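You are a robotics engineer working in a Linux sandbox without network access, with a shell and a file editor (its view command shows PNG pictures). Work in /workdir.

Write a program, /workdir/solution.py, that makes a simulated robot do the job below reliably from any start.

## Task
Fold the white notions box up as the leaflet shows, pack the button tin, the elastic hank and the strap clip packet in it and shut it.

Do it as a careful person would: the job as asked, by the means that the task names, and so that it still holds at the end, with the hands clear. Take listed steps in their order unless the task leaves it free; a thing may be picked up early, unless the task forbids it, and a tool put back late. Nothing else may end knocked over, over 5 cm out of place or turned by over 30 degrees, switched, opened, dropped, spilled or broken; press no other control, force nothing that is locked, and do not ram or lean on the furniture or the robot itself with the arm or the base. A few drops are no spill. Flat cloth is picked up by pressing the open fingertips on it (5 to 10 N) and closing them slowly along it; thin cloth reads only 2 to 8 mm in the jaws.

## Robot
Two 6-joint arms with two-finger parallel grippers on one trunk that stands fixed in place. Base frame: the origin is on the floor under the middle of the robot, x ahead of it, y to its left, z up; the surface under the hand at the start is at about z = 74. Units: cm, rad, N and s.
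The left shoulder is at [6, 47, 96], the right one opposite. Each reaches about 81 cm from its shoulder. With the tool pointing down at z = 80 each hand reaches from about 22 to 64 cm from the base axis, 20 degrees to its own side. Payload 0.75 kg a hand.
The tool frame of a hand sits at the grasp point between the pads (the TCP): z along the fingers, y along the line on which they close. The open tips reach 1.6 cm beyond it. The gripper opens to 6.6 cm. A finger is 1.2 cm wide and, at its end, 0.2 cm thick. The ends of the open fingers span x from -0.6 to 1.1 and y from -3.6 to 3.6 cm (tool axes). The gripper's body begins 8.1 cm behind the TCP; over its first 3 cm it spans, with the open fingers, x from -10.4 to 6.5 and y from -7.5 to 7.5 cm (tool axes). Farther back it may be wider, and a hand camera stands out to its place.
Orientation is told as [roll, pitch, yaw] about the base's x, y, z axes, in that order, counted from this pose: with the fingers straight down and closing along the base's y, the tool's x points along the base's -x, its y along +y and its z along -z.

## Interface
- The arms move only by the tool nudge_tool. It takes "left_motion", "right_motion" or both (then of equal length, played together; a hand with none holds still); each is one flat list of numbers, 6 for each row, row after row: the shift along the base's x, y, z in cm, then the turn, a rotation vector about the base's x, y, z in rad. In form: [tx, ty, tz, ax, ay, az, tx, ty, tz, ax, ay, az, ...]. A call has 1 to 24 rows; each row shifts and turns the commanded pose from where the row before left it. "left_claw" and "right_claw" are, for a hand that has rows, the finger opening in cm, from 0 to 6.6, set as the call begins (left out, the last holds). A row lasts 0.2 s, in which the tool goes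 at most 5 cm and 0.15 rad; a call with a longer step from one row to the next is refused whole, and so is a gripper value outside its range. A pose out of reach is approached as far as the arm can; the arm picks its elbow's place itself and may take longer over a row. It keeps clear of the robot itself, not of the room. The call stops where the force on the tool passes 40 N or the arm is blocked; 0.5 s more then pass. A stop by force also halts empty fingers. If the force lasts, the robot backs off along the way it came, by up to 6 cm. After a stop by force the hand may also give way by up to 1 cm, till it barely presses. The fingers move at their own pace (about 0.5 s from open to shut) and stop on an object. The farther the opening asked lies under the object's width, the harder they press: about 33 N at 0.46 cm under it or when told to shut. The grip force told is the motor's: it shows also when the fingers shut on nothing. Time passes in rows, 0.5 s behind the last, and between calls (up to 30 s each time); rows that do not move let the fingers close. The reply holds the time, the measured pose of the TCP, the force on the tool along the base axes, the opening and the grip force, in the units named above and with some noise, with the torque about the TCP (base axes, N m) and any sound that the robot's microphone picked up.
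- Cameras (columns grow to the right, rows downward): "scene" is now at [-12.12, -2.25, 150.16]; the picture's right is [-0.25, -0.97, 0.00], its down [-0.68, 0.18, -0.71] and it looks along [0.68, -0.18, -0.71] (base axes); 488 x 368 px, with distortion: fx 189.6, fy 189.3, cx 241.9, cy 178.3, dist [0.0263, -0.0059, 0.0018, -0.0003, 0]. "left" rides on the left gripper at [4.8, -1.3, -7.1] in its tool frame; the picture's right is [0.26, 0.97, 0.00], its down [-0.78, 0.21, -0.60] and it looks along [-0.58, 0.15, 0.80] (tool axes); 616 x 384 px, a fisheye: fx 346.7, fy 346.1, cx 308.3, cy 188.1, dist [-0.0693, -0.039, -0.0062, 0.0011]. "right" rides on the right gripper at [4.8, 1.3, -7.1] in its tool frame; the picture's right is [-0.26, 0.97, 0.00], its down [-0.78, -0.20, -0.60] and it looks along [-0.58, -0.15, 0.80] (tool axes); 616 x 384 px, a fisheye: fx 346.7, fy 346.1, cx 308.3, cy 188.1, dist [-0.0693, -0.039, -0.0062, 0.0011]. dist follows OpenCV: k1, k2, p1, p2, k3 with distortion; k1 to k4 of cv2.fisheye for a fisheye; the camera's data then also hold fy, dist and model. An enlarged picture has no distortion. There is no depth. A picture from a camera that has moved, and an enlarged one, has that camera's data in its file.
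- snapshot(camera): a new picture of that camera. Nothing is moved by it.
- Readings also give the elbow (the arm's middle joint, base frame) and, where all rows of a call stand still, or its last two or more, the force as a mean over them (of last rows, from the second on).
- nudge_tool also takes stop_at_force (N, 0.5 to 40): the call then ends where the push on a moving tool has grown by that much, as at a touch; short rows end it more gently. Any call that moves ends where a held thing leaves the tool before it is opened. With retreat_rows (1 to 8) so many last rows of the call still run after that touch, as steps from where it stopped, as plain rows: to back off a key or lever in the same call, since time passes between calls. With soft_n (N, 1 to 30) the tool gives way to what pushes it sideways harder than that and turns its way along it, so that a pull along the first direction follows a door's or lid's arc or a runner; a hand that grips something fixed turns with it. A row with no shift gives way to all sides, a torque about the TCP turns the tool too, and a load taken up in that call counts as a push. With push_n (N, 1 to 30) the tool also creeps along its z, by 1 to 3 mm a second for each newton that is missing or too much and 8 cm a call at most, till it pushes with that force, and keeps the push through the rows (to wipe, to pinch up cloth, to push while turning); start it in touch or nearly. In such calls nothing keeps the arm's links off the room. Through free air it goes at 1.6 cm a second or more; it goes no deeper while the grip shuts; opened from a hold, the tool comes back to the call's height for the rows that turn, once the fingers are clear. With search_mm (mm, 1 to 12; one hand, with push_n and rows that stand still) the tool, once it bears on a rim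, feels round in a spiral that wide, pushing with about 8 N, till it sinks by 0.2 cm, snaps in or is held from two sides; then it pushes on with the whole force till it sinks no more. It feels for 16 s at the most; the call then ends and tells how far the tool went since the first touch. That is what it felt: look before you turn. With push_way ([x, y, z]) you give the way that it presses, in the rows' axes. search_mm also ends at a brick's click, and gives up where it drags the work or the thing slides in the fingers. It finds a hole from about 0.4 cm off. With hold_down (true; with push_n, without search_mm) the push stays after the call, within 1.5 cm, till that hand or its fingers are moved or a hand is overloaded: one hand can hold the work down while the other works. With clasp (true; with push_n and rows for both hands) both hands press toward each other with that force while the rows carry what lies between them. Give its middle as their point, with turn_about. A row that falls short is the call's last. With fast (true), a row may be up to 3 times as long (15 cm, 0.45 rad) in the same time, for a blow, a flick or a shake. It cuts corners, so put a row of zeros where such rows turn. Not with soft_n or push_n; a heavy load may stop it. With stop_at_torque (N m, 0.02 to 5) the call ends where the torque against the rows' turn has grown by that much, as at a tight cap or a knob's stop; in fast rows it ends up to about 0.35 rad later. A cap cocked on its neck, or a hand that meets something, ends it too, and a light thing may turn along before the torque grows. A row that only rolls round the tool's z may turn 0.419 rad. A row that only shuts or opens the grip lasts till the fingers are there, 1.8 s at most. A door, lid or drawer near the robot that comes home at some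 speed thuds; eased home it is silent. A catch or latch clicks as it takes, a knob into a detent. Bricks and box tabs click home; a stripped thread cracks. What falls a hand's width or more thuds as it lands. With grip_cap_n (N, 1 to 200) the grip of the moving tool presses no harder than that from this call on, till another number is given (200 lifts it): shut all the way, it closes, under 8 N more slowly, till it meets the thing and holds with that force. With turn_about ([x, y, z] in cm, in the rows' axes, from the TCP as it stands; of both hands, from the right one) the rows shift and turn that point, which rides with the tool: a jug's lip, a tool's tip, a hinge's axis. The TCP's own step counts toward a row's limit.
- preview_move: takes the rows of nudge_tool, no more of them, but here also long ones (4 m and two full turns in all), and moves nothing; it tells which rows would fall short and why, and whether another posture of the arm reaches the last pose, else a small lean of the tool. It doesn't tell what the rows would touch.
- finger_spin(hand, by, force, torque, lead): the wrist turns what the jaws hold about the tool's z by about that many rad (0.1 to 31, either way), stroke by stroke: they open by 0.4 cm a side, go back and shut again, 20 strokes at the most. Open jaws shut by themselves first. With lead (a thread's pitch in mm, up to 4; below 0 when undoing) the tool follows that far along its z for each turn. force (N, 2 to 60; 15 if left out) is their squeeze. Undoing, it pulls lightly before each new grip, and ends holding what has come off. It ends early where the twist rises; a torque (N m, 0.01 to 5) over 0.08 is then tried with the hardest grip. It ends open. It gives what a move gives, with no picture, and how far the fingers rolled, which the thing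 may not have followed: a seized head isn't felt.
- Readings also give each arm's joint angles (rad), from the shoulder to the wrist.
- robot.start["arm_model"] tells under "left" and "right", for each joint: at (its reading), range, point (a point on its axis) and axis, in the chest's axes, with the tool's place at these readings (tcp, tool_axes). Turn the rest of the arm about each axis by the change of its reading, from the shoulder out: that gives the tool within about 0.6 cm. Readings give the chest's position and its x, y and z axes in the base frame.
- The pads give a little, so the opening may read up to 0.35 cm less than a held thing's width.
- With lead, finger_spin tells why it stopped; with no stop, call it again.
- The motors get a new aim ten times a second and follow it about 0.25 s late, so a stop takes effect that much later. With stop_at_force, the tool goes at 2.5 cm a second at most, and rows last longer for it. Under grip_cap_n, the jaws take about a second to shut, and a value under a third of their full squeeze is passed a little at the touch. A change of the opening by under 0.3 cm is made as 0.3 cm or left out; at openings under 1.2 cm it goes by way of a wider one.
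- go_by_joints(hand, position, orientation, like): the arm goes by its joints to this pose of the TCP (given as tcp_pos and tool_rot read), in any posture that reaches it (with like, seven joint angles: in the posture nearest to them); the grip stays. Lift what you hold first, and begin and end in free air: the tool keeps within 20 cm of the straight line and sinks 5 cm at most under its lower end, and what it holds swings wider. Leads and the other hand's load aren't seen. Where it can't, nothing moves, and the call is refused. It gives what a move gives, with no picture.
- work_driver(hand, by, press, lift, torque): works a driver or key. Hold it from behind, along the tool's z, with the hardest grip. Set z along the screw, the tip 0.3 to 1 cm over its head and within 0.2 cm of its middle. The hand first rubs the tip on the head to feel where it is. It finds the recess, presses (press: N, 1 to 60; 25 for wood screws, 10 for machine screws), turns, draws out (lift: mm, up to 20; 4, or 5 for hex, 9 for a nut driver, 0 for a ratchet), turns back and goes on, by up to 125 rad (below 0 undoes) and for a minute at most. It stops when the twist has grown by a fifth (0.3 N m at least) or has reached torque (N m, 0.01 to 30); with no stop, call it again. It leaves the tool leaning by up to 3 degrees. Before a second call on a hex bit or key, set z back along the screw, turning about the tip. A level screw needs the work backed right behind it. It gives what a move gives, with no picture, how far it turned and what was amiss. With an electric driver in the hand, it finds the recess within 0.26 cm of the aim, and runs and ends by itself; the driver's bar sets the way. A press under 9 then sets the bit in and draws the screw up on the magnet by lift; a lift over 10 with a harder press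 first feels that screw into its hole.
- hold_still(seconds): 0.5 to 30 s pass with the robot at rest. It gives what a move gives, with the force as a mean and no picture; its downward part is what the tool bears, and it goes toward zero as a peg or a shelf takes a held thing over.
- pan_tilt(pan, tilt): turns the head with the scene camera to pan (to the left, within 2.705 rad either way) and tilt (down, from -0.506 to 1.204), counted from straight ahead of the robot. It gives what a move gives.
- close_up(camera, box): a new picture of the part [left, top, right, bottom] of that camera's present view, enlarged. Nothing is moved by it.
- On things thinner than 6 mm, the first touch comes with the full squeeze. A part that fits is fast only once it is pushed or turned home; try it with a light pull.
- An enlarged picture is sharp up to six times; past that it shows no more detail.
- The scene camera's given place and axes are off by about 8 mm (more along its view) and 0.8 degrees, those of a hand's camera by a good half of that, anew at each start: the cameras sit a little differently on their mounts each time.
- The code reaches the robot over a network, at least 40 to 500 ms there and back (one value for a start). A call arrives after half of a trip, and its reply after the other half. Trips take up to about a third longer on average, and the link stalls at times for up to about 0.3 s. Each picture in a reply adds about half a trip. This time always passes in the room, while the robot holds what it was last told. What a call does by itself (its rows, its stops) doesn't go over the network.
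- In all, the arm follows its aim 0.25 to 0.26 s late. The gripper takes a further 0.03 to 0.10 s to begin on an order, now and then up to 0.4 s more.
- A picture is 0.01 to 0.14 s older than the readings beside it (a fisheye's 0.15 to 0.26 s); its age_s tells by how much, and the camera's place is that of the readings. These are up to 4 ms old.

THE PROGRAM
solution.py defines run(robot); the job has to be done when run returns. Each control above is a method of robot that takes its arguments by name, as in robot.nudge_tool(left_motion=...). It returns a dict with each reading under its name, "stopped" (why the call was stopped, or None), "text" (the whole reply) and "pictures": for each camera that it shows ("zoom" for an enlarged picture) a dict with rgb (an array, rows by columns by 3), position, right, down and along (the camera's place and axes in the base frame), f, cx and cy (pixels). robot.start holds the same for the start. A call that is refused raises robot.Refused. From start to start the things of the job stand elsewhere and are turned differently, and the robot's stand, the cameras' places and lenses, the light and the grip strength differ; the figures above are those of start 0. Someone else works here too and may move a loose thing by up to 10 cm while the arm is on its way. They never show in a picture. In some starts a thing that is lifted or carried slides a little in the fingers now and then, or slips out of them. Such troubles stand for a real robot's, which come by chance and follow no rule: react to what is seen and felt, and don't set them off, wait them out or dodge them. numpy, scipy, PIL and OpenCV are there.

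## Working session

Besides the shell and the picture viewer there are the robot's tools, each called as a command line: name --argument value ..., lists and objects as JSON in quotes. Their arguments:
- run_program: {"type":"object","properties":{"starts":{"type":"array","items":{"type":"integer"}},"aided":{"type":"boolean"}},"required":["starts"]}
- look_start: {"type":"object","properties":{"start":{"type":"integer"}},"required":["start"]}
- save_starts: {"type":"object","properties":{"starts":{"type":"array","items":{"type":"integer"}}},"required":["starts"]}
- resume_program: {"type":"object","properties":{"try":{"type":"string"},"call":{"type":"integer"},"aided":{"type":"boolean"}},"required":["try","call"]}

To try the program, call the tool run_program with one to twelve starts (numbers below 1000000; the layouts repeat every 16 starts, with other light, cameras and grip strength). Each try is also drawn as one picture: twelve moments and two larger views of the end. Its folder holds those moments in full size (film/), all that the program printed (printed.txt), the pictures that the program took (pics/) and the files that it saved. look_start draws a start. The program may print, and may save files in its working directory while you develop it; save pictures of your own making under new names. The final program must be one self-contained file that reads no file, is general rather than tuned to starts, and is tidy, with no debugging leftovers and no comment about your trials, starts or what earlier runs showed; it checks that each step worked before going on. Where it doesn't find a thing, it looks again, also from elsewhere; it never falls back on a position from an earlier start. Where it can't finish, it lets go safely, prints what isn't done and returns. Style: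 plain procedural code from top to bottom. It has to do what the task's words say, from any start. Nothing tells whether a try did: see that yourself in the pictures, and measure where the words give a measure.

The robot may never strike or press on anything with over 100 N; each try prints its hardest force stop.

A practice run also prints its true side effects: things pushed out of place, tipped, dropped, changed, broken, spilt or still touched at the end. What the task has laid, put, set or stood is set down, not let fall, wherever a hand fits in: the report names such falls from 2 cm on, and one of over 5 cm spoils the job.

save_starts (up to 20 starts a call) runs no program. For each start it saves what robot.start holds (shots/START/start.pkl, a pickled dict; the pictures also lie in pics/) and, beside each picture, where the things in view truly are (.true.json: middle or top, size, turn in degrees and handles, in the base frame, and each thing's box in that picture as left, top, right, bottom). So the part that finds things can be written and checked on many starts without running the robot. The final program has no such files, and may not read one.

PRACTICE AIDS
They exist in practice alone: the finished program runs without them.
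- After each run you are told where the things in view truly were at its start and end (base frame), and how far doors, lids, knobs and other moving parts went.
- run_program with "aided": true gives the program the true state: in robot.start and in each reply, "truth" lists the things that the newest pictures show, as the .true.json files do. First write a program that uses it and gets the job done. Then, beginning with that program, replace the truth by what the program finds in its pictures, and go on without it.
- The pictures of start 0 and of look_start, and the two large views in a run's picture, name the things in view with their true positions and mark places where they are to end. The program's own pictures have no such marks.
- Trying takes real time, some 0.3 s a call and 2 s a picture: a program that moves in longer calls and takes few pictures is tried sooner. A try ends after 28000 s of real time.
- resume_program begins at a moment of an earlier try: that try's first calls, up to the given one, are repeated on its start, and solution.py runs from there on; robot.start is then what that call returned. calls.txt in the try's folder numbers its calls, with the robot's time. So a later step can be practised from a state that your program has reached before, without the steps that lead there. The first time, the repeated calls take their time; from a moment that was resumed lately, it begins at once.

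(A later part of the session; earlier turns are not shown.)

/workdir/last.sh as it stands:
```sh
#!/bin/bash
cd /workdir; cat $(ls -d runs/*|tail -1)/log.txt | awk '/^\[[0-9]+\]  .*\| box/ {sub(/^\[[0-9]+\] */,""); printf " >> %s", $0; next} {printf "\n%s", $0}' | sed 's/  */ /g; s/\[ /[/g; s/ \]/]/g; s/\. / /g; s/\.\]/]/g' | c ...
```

```bash
cd /workdir; ./last.sh 260
```

```text
[165] fit left share 0.98 n 142 sur 0.7 place [38.07 3.75] 1.7 FS=80 NS=82 >> true FS=80 NS=83 | box [37.9, 3.5] 2 
[169] held tip [-2.78 2.2] in (-9.31,3.16) w 6.6 g 0.0 F [-7 5 9] H [-0 0 22] >> FS=80 NS=144 NFE=-22 NBE=-22 | box [38.0, 3.4] 2 
[174] POOR FIT left share 0.79 n 114 shows False t 1.3
[174] fit left share 0.79 n 114 sur 0.3 place [38.04 3.65] 1.3 FS=80 NS=85 >> true FS=80 NS=86 NFE=-9 NBE=-9 | box [38.0, 3.4] 2 
[176] POOR FIT left share 0.76 n 83 shows False t 1.2
[178] POOR FIT scene share 0.74 n 254 shows False t 1.5
[178] fit scene share 0.74 n 254 sur 0.3 place [38.08 3.57] 1.6 FS=80 NS=87 >> true FS=80 NS=86 NFE=-9 NBE=-9 | box [38.0, 3.4] 2 
[178] POOR FIT left share 0.76 n 83 shows False t 1.2
[178] fit left share 0.76 n 83 sur 1.1 place [37.98 3.68] 1.4 FS=80 NS=86 >> true FS=80 NS=86 NFE=-9 NBE=-9 | box [38.0, 3.4] 2 
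[180] fit left share 0.86 n 147 sur 1.8 place [38.02 3.74] 1.5 FS=80 NS=85 >> true FS=80 NS=86 NFE=-9 NBE=-9 | box [38.0, 3.4] 2 
[191] held tip [-2.89 2.07] in (-9.43,3.01) w 6.6 g 0.0 F [-3 1 7] H [-0 0 24] >> FS=80 NS=145 NFE=-26 NBE=-26 | box [38.1, 3.3] 2 
[196] POOR FIT left share 0.80 n 116 shows False t 1.1
[196] fit left share 0.80 n 116 sur 0.6 place [38.22 3.6] 1.1 FS=79 NS=87 >> true FS=80 NS=87 NFE=-12 NBE=-12 | box [38.1, 3.3] 2 
[198] POOR FIT left share 0.75 n 79 shows False t 1.1
[200] POOR FIT scene share 0.67 n 223 shows False t 1.3
[200] fit scene share 0.67 n 223 sur 0.4 place [38.24 3.5] 1.3 FS=80 NS=88 >> true FS=80 NS=87 NFE=-12 NBE=-12 | box [38.1, 3.3] 2 
[200] POOR FIT left share 0.75 n 79 shows False t 1.1
[200] fit left share 0.75 n 79 sur 0.8 place [38.17 3.61] 1.1 FS=79 NS=87 >> true FS=80 NS=87 NFE=-12 NBE=-12 | box [38.1, 3.3] 2 
[202] fit left share 0.87 n 148 sur 1.2 place [38.19 3.62] 1.1 FS=79 NS=86 >> true FS=80 NS=87 NFE=-12 NBE=-12 | box [38.1, 3.3] 2 
[206] held tip [-2.76 1.85] in (-9.29,2.79) w 6.6 g 0.1 F [-8 6 12] H [1 -1 23] >> FS=80 NS=148 NFE=-36 NBE=-36 | box [38.2, 3.3] 2 
[211] POOR FIT left share 0.80 n 116 shows False t 1.1
[211] fit left share 0.80 n 116 sur 0.4 place [38.24 3.57] 1.1 FS=79 NS=89 >> true FS=80 NS=89 NFE=-18 NBE=-18 | box [38.2, 3.3] 2 
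[213] POOR FIT left share 0.75 n 83 shows False t 1.1
[215] POOR FIT scene share 0.68 n 235 shows False t 1.3
[215] fit scene share 0.68 n 235 sur 0.4 place [38.26 3.48] 1.3 FS=79 NS=90 >> true FS=80 NS=89 NFE=-18 NBE=-18 | box [38.2, 3.3] 2 
[215] POOR FIT left share 0.77 n 85 shows False t 1.1
[215] fit left share 0.77 n 85 sur 1.1 place [38.26 3.48] 1.3 FS=79 NS=88 >> true FS=80 NS=89 NFE=-18 NBE=-18 | box [38.2, 3.3] 2 
[217] fit left share 0.91 n 145 sur 1.9 place [38.27 3.49] 1.3 FS=79 NS=88 >> true FS=80 NS=89 NFE=-18 NBE=-18 | box [38.2, 3.3] 2 
[221] fit left share 0.99 n 174 sur 0.6 place [38.27 3.55] 1.2 FS=80 NS=88 >> true FS=80 NS=89 NFE=-18 NBE=-18 | box [38.2, 3.3] 2 
[226] held tip [-2.45 2.11] in (-8.99,2.99) w 6.6 g 0.0 F [7 -2 5] H [-1 -0 23] >> FS=139 NS=88 FFE=-9 NFE=-18 FBE=-9 NBE=-18 | box [38.1, 3.3] 2 
[231] POOR FIT left share 1.00 n 120 shows False t 1.2
[231] fit left share 1.00 n 120 sur 1.1 place [37.93 3.42] 1.3 FS=85 NS=88 >> true FS=83 NS=88 NFE=-18 NBE=-18 | box [38.1, 3.3] 2 
[233] fit left share 0.99 n 150 sur 2.0 place [38.11 3.49] 1.3 FS=83 NS=88 >> true FS=83 NS=88 NFE=-18 NBE=-18 | box [38.1, 3.3] 2 
[238] held tip [-2.6 1.72] in (-9.14,2.62) w 6.6 g 0.1 F [4 0 14] H [0 0 24] >> FS=145 NS=88 FFE=-25 NFE=-18 FBE=-25 NBE=-18 | box [38.1, 3.3] 2 
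[243] fit left share 0.97 n 136 sur 0.6 place [38.1 3.49] 1.4 FS=88 NS=88 >> true FS=86 NS=88 FFE=-10 NFE=-18 FBE=-10 NBE=-18 | box [38.1, 3.3] 2 
[247] held tip [-2.5 1.6] in (-9.04,2.45) w 6.6 g 0.1 F [5 -0 13] H [-0 -0 23] >> FS=149 NS=88 FFE=-39 NFE=-18 FBE=-39 NBE=-18 | box [38.1, 3.3] 2 
[252] fit left share 0.96 n 160 sur 0.6 place [37.96 3.42] 1.3 FS=89 NS=88 >> true FS=89 NS=88 FFE=-18 NFE=-18 FBE=-18 NBE=-18 | box [38.1, 3.3] 2 
```

```bash
cd /workdir && ls && ls src dev runs | head -150 && wc -l src/*.py
```

```text
__pycache__
build.sh
dev
last.sh
mont.py
old
pics
runs
shots
solution.py
src
start0
tmp
dev:
an8.py
an8b.py
an8c.py
armerr.pkl
armerr.py
armfit.py
boxposes.npy
clear.py
dbg.py
e1.py
e10.py
e11.py
e12.py
e13.py
e14.py
e15.py
e16.py
e17.py
e18.py
e19.py
e2.py
e20.py
e21.py
e22.py
e23.py
e24.py
e25.py
e3.py
e4.py
e5.py
e6.py
e7.py
e8.py
e9.py
finger.pkl
fitdims.py
fitfinger.py
fitk.py
kin.py
lib.py
lib0.py
model.py
ortho.py
pinch.py
plot.py
refit.py
t1.py
t_search.py
tail.py
tips.py
vision.py

runs:
002_start1
003_start12
004_start10
005_start10
006_start10
007_start10
008_start10
008_start14
008_start8
009_start10
009_start3
010_start10
011_start10
012_start10
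013_start10
013_start3
014_start10
014_start21
015_start10
016_start10
017_start10
018_start10
019_start10
020_start10
021_start10
022_start10
023_start10
024_start10
025_start10
026_start10
027_start10
028_start11
029_start10
029_start5
030_start10
031_start10
032_start10
033_start10
034_start10
035_start10
036_start10
037_start10
038_start10
039_start10
040_start10
041_start10
042_start10
043_start10
044_start10
045_start10
046_start10
047_start10
048_start10
049_start10
050_start10
051_start10

src:
a_base.py
b_model.py
c_arm.py
d_vision.py
e_start.py
f_crease.py
g_ears.py
h_front.py
   69 src/a_base.py
  147 src/b_model.py
  264 src/c_arm.py
  347 src/d_vision.py
  112 src/e_start.py
  230 src/f_crease.py
   52 src/g_ears.py
   46 src/h_front.py
 1267 total
```

```bash
cd /workdir && cat src/a_base.py src/b_model.py src/c_arm.py
```

```text
"""Fold the notions box, pack it and shut it.

Lengths are in cm, fold angles in degrees. In the box's own frame x points away from the robot,
y towards the double front wall and z up; the lid lies on the side of negative y.
"""
from types import SimpleNamespace

import cv2
import numpy as np
from scipy.ndimage import map_coordinates
from scipy.spatial import ConvexHull
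from scipy.spatial.transform import Rotation

HANDS = ('left', 'right')
UP = np.array([0.0, 0.0, 1.0])
S = SimpleNamespace()


class Trouble(Exception):
    """A step can't be finished."""


# ---------------------------------------------------------------- geometry

def unit(v):
    return np.asarray(v, float) / np.linalg.norm(v)


def turn(vector):
    return Rotation.from_rotvec(vector).as_matrix()


def turn_vector(matrix):
    return Rotation.from_matrix(matrix).as_rotvec()


def wrap(angle):
    return (angle + np.pi) % (2 * np.pi) - np.pi


def tool_axes(fingers, closing):
    """Tool axes for fingers that point one way and close, as nearly as they can, along another."""
    z = unit(fingers)
    y = unit(np.asarray(closing, float) - z * np.dot(closing, z))
    return np.column_stack([np.cross(y, z), y, z])


def inside(points, outline):
    """Which of the points lie in the polygon."""
    a = np.asarray(outline, float)
    b = np.roll(a, -1, axis=0)
    x, y = points[:, :1], points[:, 1:2]
    crosses = (a[:, 1] > y) != (b[:, 1] > y)
    at = a[:, 0] + (y - a[:, 1]) * (b[:, 0] - a[:, 0]) / (b[:, 1] - a[:, 1] + 1e-12)
    return (crosses & (x < at)).sum(1) % 2 == 1


def mirror(points):
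    return [(-x, y) for x, y in points[::-1]]


def both(half):
    return half + mirror(half)


def block(xs, ys, zs):
    return [(x, y, z) for x in xs for y in ys for z in zs]


# ---------------------------------------------------------------- the box

TABLE = 74.0
HALF = 0.15
SIDE = [(8.15, -8.35), (12.35, -8.35), (12.35, 8.35), (8.15, 8.35)]
FRONT_EAR = [(8.4, 8.32), (12.2, 8.32), (12.2, 11.78), (11.18, 13.8), (8.4, 13.8)]
BACK_EAR = [(8.4, -13.28), (11.2, -13.28), (12.18, -11.3), (12.18, -8.33), (8.4, -8.33)]
WING = [(7.7, -28.5), (11.15, -27.15), (11.15, -17.32), (10.52, -16.05), (9.83, -14.95), (9.07, -14.11),
        (8.35, -13.65), (7.7, -13.5)]
INNER_WALL = [(7.8, 13.63), (7.5, 17.6), (6.16, 17.6), (6.02, 17.9), (2.9, 17.9), (2.72, 17.6)]
SLOT = [(2.65, 8.15), (6.25, 8.15), (6.25, 7.72), (2.65, 7.72)]

# Each panel of the flat blank: the panel it hangs on, a point of its crease, the way it runs from there, its outline.
PANELS = {
    'floor': (None, (0, 0), (0, 0), both([(8.15, -8.68), (8.15, 8.65)])),
    'far side': ('floor', (8.15, 0), (1, 0), SIDE),
    'near side': ('floor', (-8.15, 0), (-1, 0), mirror(SIDE)),
    'far front ear': ('far side', (10.3, 8.32), (0, 1), FRONT_EAR),
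    'near front ear': ('near side', (-10.3, 8.32), (0, 1), mirror(FRONT_EAR)),
    'far back ear': ('far side', (10.3, -8.33), (0, -1), BACK_EAR),
    'near back ear': ('near side', (-10.3, -8.33), (0, -1), mirror(BACK_EAR)),
    'front wall': ('floor', (0, 8.65), (0, 1), both([(8.22, 8.65), (8.22, 12.95)])),
    'wall top': ('front wall', (0, 12.95), (0, 1), both([(7.8, 12.95), (7.8, 13.63)])),
    'inner wall': ('wall top', (0, 13.63), (0, 1), both(INNER_WALL)),
    'back wall': ('floor', (0, -8.68), (0, -1), both([(8.1, -12.98), (8.1, -8.68)])),
    'lid': ('back wall', (0, -12.98), (0, -1), both([(7.7, -29.28), (7.7, -12.98)])),
    'far wing': ('lid', (7.7, -21), (1, 0), WING),
    'near wing': ('lid', (-7.7, -21), (-1, 0), mirror(WING)),
    'flap': ('lid', (0, -29.28), (0, -1), both([(6.05, -32.6), (7.16, -29.28)])),
}
NAMES = list(PANELS)
PIVOT = np.array([[*PANELS[n][1], 0.0] for n in NAMES])
HINGE = np.array([[PANELS[n][2][1], -PANELS[n][2][0], 0.0] for n in NAMES])


def ancestors(name):
    return [] if name is None else [name] + ancestors(PANELS[name][0])


CARRIES = np.array([[hinge in ancestors(panel) for hinge in NAMES] for panel in NAMES])


def cut_edges(step=0.35):
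    """Points on both faces of the blank's cut edges: their panels, their places and the outward directions."""
    found = []
    loops = [(k, PANELS[n][3]) for k, n in enumerate(NAMES)] + [(0, SLOT), (0, mirror(SLOT))]
    for number, (k, outline) in enumerate(loops):
        for a, b in zip(np.array(outline), np.roll(outline, -1, axis=0)):
            length = np.linalg.norm(b - a)
            out = np.array([b[1] - a[1], a[0] - b[0]]) / length
            count = int(length / step + 0.3)
            for p in a + np.outer((np.arange(count) + 0.5) / max(count, 1), b - a):
                joined = any(inside((p + 0.08 * out)[None], PANELS[n][3])[0] for n in NAMES)
                if number >= len(NAMES) or not joined:
                    found += [[k, *p, level, *out, 0] for level in (-HALF, HALF)]
    found = np.array(found)
    return found[:, 0].astype(int), found[:, 1:4], found[:, 4:7]


EDGE_PANEL, EDGE_AT, EDGE_OUT = cut_edges()


def panel_frames(place, folds):
    """The rotations and offsets that carry the flat panels into the base frame (folds in rad)."""
    turns = turn(HINGE * folds[:, None])
    Rs, ts = [turn(UP * place[2])], [np.array([place[0], place[1], TABLE + HALF])]
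    for k in range(1, len(NAMES)):
        parent = NAMES.index(PANELS[NAMES[k]][0])
        Rs.append(Rs[parent] @ turns[k])
        ts.append(ts[parent] + Rs[parent] @ (PIVOT[k] - turns[k] @ PIVOT[k]))
    return np.array(Rs), np.array(ts)


def carried(frames, panels, points):
    return np.einsum('nij,nj->ni', frames[0][panels], points) + frames[1][panels]


def seen_edges(frames, eye):
    """Which edge points show a step from white card to the dark cut or the table, where, and along and across which ways."""
    Rs, ts = frames
    points = carried(frames, EDGE_PANEL, EDGE_AT)
    face = Rs[EDGE_PANEL, :, 2] * np.sign(EDGE_AT[:, 2:])
    out = np.einsum('nij,nj->ni', Rs[EDGE_PANEL], EDGE_OUT)
    sight = (eye - points) / np.linalg.norm(eye - points, axis=1)[:, None]
    own_face, cut = (face * sight).sum(1) > 0.12, (out * sight).sum(1) > 0.3
    hidden, backed = np.zeros((2, len(points)), bool)
    for k, name in enumerate(NAMES):
        a, e = (points - ts[k]) @ Rs[k], (eye - ts[k]) @ Rs[k]
        for level in (-HALF, HALF):
            t = (level - a[:, 2]) / (e[2] - a[:, 2])
            hit = (EDGE_PANEL != k) & inside(a + t[:, None] * (e - a), PANELS[name][3])
            hidden |= hit & (t > 1e-4) & (t < 1)
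            backed |= hit & (t < -1e-4) & (level * e[2] > 0)
    seen = ~hidden & np.where(cut, own_face | backed, own_face & ~backed)
    return seen, EDGE_AT * (1 - 0.25 * np.outer(cut, UP)), np.cross(out, face), np.where(cut[:, None], -face, out)


# ---------------------------------------------------------------- what is believed

# One vector holds the box's place, its folds, both arms' joint offsets and the head camera's error.
PLACE = slice(0, 3)
FOLDS = slice(3, 18)
OFFSET = {'left': slice(18, 24), 'right': slice(24, 30)}
HEAD = slice(30, 36)


def reset_belief():
    S.x = np.zeros(36)
    joints = np.radians([2.5, 0.6, 0.8, 5, 3, 4])
    S.cov = np.diag(np.r_[10, 10, 1, np.full(15, 0.004), joints, joints, 0.8, 0.8, 0.8, 0.015, 0.015, 0.015] ** 2)


def fold(name):
    return np.degrees(S.x[FOLDS][NAMES.index(name)])


def fold_doubt(name):
    return np.degrees(np.sqrt(np.diag(S.cov)[FOLDS][NAMES.index(name)]))


def expect(name, angle, doubt):
    """Forget what was seen of a fold and take it to be at about this angle."""
    k = FOLDS.start + NAMES.index(name)
    S.x[k] = np.radians(angle)
    S.cov[k, :] = S.cov[:, k] = 0
    S.cov[k, k] = np.radians(doubt) ** 2


def loosen(shift, folds=0.0):
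    """Allow for the box having slid, and its folds having changed, by about this much."""
    S.cov[PLACE, PLACE] += np.diag([shift, shift, shift / 10]) ** 2
    S.cov[FOLDS, FOLDS] += np.diag((np.abs(S.x[FOLDS]) > 0.1) * np.radians(folds)) ** 2


def box_axes():
    return turn(UP * S.x[2])


def at_box(point):
    """A point of the box's frame, whose z counts from the table, in the base frame."""
    return box_axes() @ np.asarray(point, float) + [S.x[0], S.x[1], TABLE]


def in_box(point):
    return (np.asarray(point, float) - [S.x[0], S.x[1], TABLE]) @ box_axes()


# ---------------------------------------------------------------- the arms

TIP = np.array([0.3, 0.0, 1.6])
FINGER = [(x, y, z) for z, xs, ys in ((1.6, (-0.2, 0.8), (0.0, 0.2)), (-3.7, (-2.05, 2.15), (0.45, 2.1)),
                                      (-5.4, (-2.75, 3.25), (0.6, 2.8)), (-8.0, (-2.15, 2.65), (0.6, 2.8)))
          for x in xs for y in ys]
HAND_BODY = [block((-2.3, 2.8), (-7.7, 7.7), (-11, -8)), block((-3, 3.5), (-3, 3), (-22, -8)),
             block((-10.5, 0), (-2.8, 2.8), (-15.5, -9.5)), block((2, 6.3), (-2.6, 2.6), (-9.5, -5.8))]
OPEN = 6.6
STIFFNESS = np.array([84.0, 275.0, 290.0, 47.0, 90.0, 10.0])


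def load_arm(hand):
    model = S.robot.start['arm_model'][hand]
    used = [k for k, axis in enumerate(model['axis']) if np.any(axis)]
    chest = np.array(S.robot.start['chest position'])
    return SimpleNamespace(
        used=used, at=np.array(model['at'])[used], range=np.array(model['range'])[used],
        axis=np.array([unit(model['axis'][k]) for k in used]), point=np.array(model['point'])[used] + chest,
        tcp=np.array(model['tcp']) + chest, axes=Rotation.from_matrix(np.array(model['tool_axes']).T).as_matrix(),
        aim=None, lead=None, push=None, bend=None, sent=None, moves=0, slack=np.zeros(6), mount=None)


def chain(hand, q):
    """The TCP, the tool axes, and the joints' axes and points at these joint angles."""
    arm = S.arm[hand]
    R, t, axes, points = np.eye(3), np.zeros(3), [], []
    for axis, point, T in zip(arm.axis, arm.point, turn(arm.axis * (q - arm.at)[:, None])):
        axes.append(R @ axis)
        points.append(R @ point + t)
        t, R = t + R @ (point - T @ point), R @ T
    return R @ arm.tcp + t, R @ arm.axes, np.array(axes), np.array(points)


def solve_joints(hand, pose, q):
    """Joint angles near q for a pose of the TCP, and by how much they miss it."""
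    low, high = S.arm[hand].range.T
    for _ in range(50):
        p, R, axes, points = chain(hand, q)
        miss = np.r_[pose[0] - p, 20 * turn_vector(pose[1] @ R.T)]
        if np.abs(miss).max() < 2e-3:
            break
        J = np.vstack([np.cross(axes, p - points).T, 20 * axes.T])
        step = np.linalg.solve(J.T @ J + 0.1 * np.eye(6), J.T @ miss)
        q = np.clip(q + step / max(1.0, np.abs(step).max() / 0.3), low + 0.12, high - 0.12)
    return q, np.abs(miss).max()


def posture(hand, pose):
    """Joint angles for a pose anywhere in reach, with the wrist not flipped; None if there are none."""
    for roll in (0.0, 2.0, -2.0):
        q, miss = solve_joints(hand, pose, np.array([0.7, 0.5, 1.2, 0.0, 1.2, roll]))
        if miss < 0.02 and abs(q[3]) < 2.0:
            return q
    return None


def ease(hand, poses):
    """The least margin, in rad, that the poses leave to a stretched arm, a straight wrist and the joints' ends."""
    low, high = S.arm[hand].range.T
    q, least = posture(hand, poses[0]), 0.5
    if q is None:
        return -1.0
    for pose in poses:
        q, miss = solve_joints(hand, pose, q)
        least = min(least, q[2] - 0.25, abs(q[4]) - 0.1, (q - low).min(), (high - q).min(), 0.5 - 10 * miss)
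    return least


def easiest(hand, choices, poses_for):
    """The choice whose poses the arm takes most easily; the earlier choices are preferred."""
    return choices[int(np.argmax([ease(hand, poses_for(c)) - 0.02 * k for k, c in enumerate(choices)]))]


def read_pose(hand):
    angles = Rotation.from_euler('xyz', S.reading[hand + '_tool_rot']).as_matrix()
    return np.array(S.reading[hand + '_tcp_pos'], float), angles @ np.diag([-1.0, 1.0, -1.0])


def read_joints(hand):
    """The motors' joint angles, worked out from the pose reading, which is the finer one."""
    return solve_joints(hand, read_pose(hand), np.array(S.reading[hand + '_joint angles'])[S.arm[hand].used])[0]


def offset(hand):
    return S.x[OFFSET[hand]] + S.arm[hand].slack


def pose_now(hand):
    """Where the TCP truly is."""
    return chain(hand, read_joints(hand) + offset(hand))[:2]


def pose_aimed(hand):
    """Where the TCP would be if nothing were in its way."""
    return chain(hand, S.arm[hand].aim + offset(hand))[:2]


def tip_now(hand, point=TIP):
    p, R = pose_now(hand)
    return p + R @ point


def opening(hand):
    return S.reading[hand + '_grip_width']


def note(reply):
    if 'left_tcp_pos' in reply:
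        S.reading = reply
    return reply


def give(hand, q):
    """How far the joints sag under the arm's weight, and how far friction lets them lag."""
    p, R, axes, points = chain(hand, q)
    elbow, grip = (np.cross(axes, centre - points)[:, 2] / 100 for centre in (points[2], p - 10 * R[:, 2]))
    sag = -np.array([0, 1.98, 0.99, 5.88, 3.07, 0]) * grip - [0, 1.32 * elbow[1], 0, 0, 0, 0]
    return np.radians(sag), np.radians([0.04, 0.13 + 1.4 * abs(grip[1]), 0.42, 0.2, 0.18, 0.22])


def bend_for(hand, q, force):
    """How far the joints have to be told beyond their angles for the fingertips to push with this force."""
    p, R, axes, points = chain(hand, q)
    return np.cross(axes, (p + R @ TIP - points) / 100) @ force / STIFFNESS


def command_for(hand, q):
    """The pose to ask for, so that the motors come to rest at these angles."""
    arm = S.arm[hand]
    return chain(hand, q + arm.bend + arm.lead - give(hand, q)[0])[:2]


def start_from_here(hand):
    """Take the arm's aim to be where it stands."""
    arm = S.arm[hand]
    arm.aim, arm.moves = read_joints(hand), 0
    arm.lead, arm.push, arm.bend = np.zeros(6), np.zeros(3), np.zeros(6)
    arm.sent = command_for(hand, arm.aim)


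def in_free_air(hand):
    """After a move on which the hand touched nothing, learn what the arm was truly told."""
    arm = S.arm[hand]
    q = read_joints(hand)
    gain = 1.0 if arm.moves == 0 else 0.5
    p, R = command_for(hand, q)
    arm.sent = arm.sent[0] + gain * (p - arm.sent[0]), turn(gain * turn_vector(R @ arm.sent[1].T)) @ arm.sent[1]
    arm.aim, arm.moves = q, arm.moves + 1


def drive(paths, claws=None, pushes=None, **options):
    """Play paths of true joint angles, one set to a row, leading each joint by its sag, friction and load.

    A hand's push is given row by row, or as one force that is reached within three rows.
    Returns why the motion was stopped, or None.
    """
    count = max(len(path) for path in paths.values())
    forces = {}
    for hand in paths:
        now, goal = S.arm[hand].push, (pushes or {}).get(hand, S.arm[hand].push)
        ramp = np.minimum(1, np.arange(1, count + 1) / min(3, count))
        forces[hand] = goal if np.ndim(goal) == 2 else now + np.outer(ramp, goal - now)
    for first in range(0, count, 24):
        call = dict(options)
        for hand, path in paths.items():
            arm, rows = S.arm[hand], []
            for k in range(first, min(first + 24, count)):
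                aim, arm.push = path[min(k, len(path) - 1)] - offset(hand), forces[hand][min(k, len(forces[hand]) - 1)]
                lag, bend = give(hand, aim)[1], bend_for(hand, aim, arm.push)
                arm.lead = np.clip(arm.lead + 8 * (aim + bend - arm.aim - arm.bend), -lag, lag)
                arm.aim, arm.bend = aim, bend
                p, R = command_for(hand, aim)
                step, swing = p - arm.sent[0], turn_vector(R @ arm.sent[1].T)
                over = max(1.0, np.linalg.norm(step) / 4.9, np.linalg.norm(swing) / 0.148)
                arm.sent = arm.sent[0] + step / over, turn(swing / over) @ arm.sent[1]
                rows += [*step / over, *swing / over]
            call[hand + '_motion'] = [float(v) for v in rows]
            if claws and hand in claws:
                call[hand + '_claw'] = float(claws[hand])
        stopped = note(S.robot.nudge_tool(**call))['stopped']
        if stopped:
            for hand in HANDS:
                start_from_here(hand)
            return stopped
    return None


def line_path(hand, poses, pace):
    """Joint angles along straight lines through the poses, at this many cm to a row."""
    q = S.arm[hand].aim + offset(hand)
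    p, R = chain(hand, q)[:2]
    path = []
    for p_next, R_next in poses:
        swing = turn_vector(R_next @ R.T)
        count = max(1, int(np.ceil(max(np.linalg.norm(p_next - p) / pace, np.linalg.norm(swing) / min(0.11, 0.1 * pace)))))
        for t in np.arange(1, count + 1) / count:
            q, miss = solve_joints(hand, (p + t * (p_next - p), turn(t * swing) @ R), q)
            if miss > 0.5:
                raise Trouble(f'the {hand} hand does not reach {np.round(p_next, 1)}')
            path.append(q)
        p, R = p_next, R_next
    return path


def glide(hand, poses, pace=1.0, claw=None, push=None, **options):
    claws, pushes = (None if value is None else {hand: value} for value in (claw, push))
    return drive({hand: line_path(hand, poses, pace)}, claws, pushes, **options)


def follow(hand, steps, claw=None, **options):
    """Play poses, one to a row, each with the force that the fingertips are to push with there."""
    q, path = S.arm[hand].aim + offset(hand), []
    for pose, _ in steps:
        q, miss = solve_joints(hand, pose, q)
        if miss > 0.5:
            raise Trouble(f'the {hand} hand does not reach {np.round(pose[0], 1)}')
        path.append(q)
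    forces = np.array([force for _, force in steps])
    return drive({hand: path}, None if claw is None else {hand: claw}, {hand: forces}, **options)


def shift(hand, by, pace=1.0, **options):
    p, R = pose_aimed(hand)
    return glide(hand, [(p + by, R)], pace, **options)


def settle(hand, pose, within=0.17, tries=3):
    """Correct the hand, which touches nothing, until it stands at the pose."""
    for _ in range(tries):
        p, R = pose_now(hand)
        if np.linalg.norm(pose[0] - p) < within and np.linalg.norm(turn_vector(pose[1] @ R.T)) < 0.02:
            return
        glide(hand, [pose], 1.5)
        in_free_air(hand)


def joint_path(hand, pose):
    """Joint angles from here to a pose, with all joints turning evenly."""
    goal = posture(hand, pose)
    if goal is None:
        raise Trouble(f'the {hand} hand does not reach {np.round(pose[0], 1)}')
    start = S.arm[hand].aim + offset(hand)
    fine = [chain(hand, start + t * (goal - start))[:2] for t in np.linspace(0, 1, 11)]
    rate = max(max(np.linalg.norm(b[0] - a[0]) / 3.5, np.linalg.norm(turn_vector(b[1] @ a[1].T)) / 0.115)
               for a, b in zip(fine, fine[1:]))
    count = max(1, int(np.ceil(10 * rate)))
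    return [start + (goal - start) * k / count for k in range(1, count + 1)]


def travel(poses, claws=None):
    """Swing one or both hands through free air."""
    stopped = drive({hand: joint_path(hand, pose) for hand, pose in poses.items()}, claws)
    for hand in poses:
        in_free_air(hand)
    return stopped


def box_pose(point, fingers, closing, on_hand=TIP):
    """The pose that puts a point of the hand at a point of the box, with directions in the box's frame."""
    R = box_axes() @ tool_axes(fingers, closing)
    return at_box(point) - R @ on_hand, R
```

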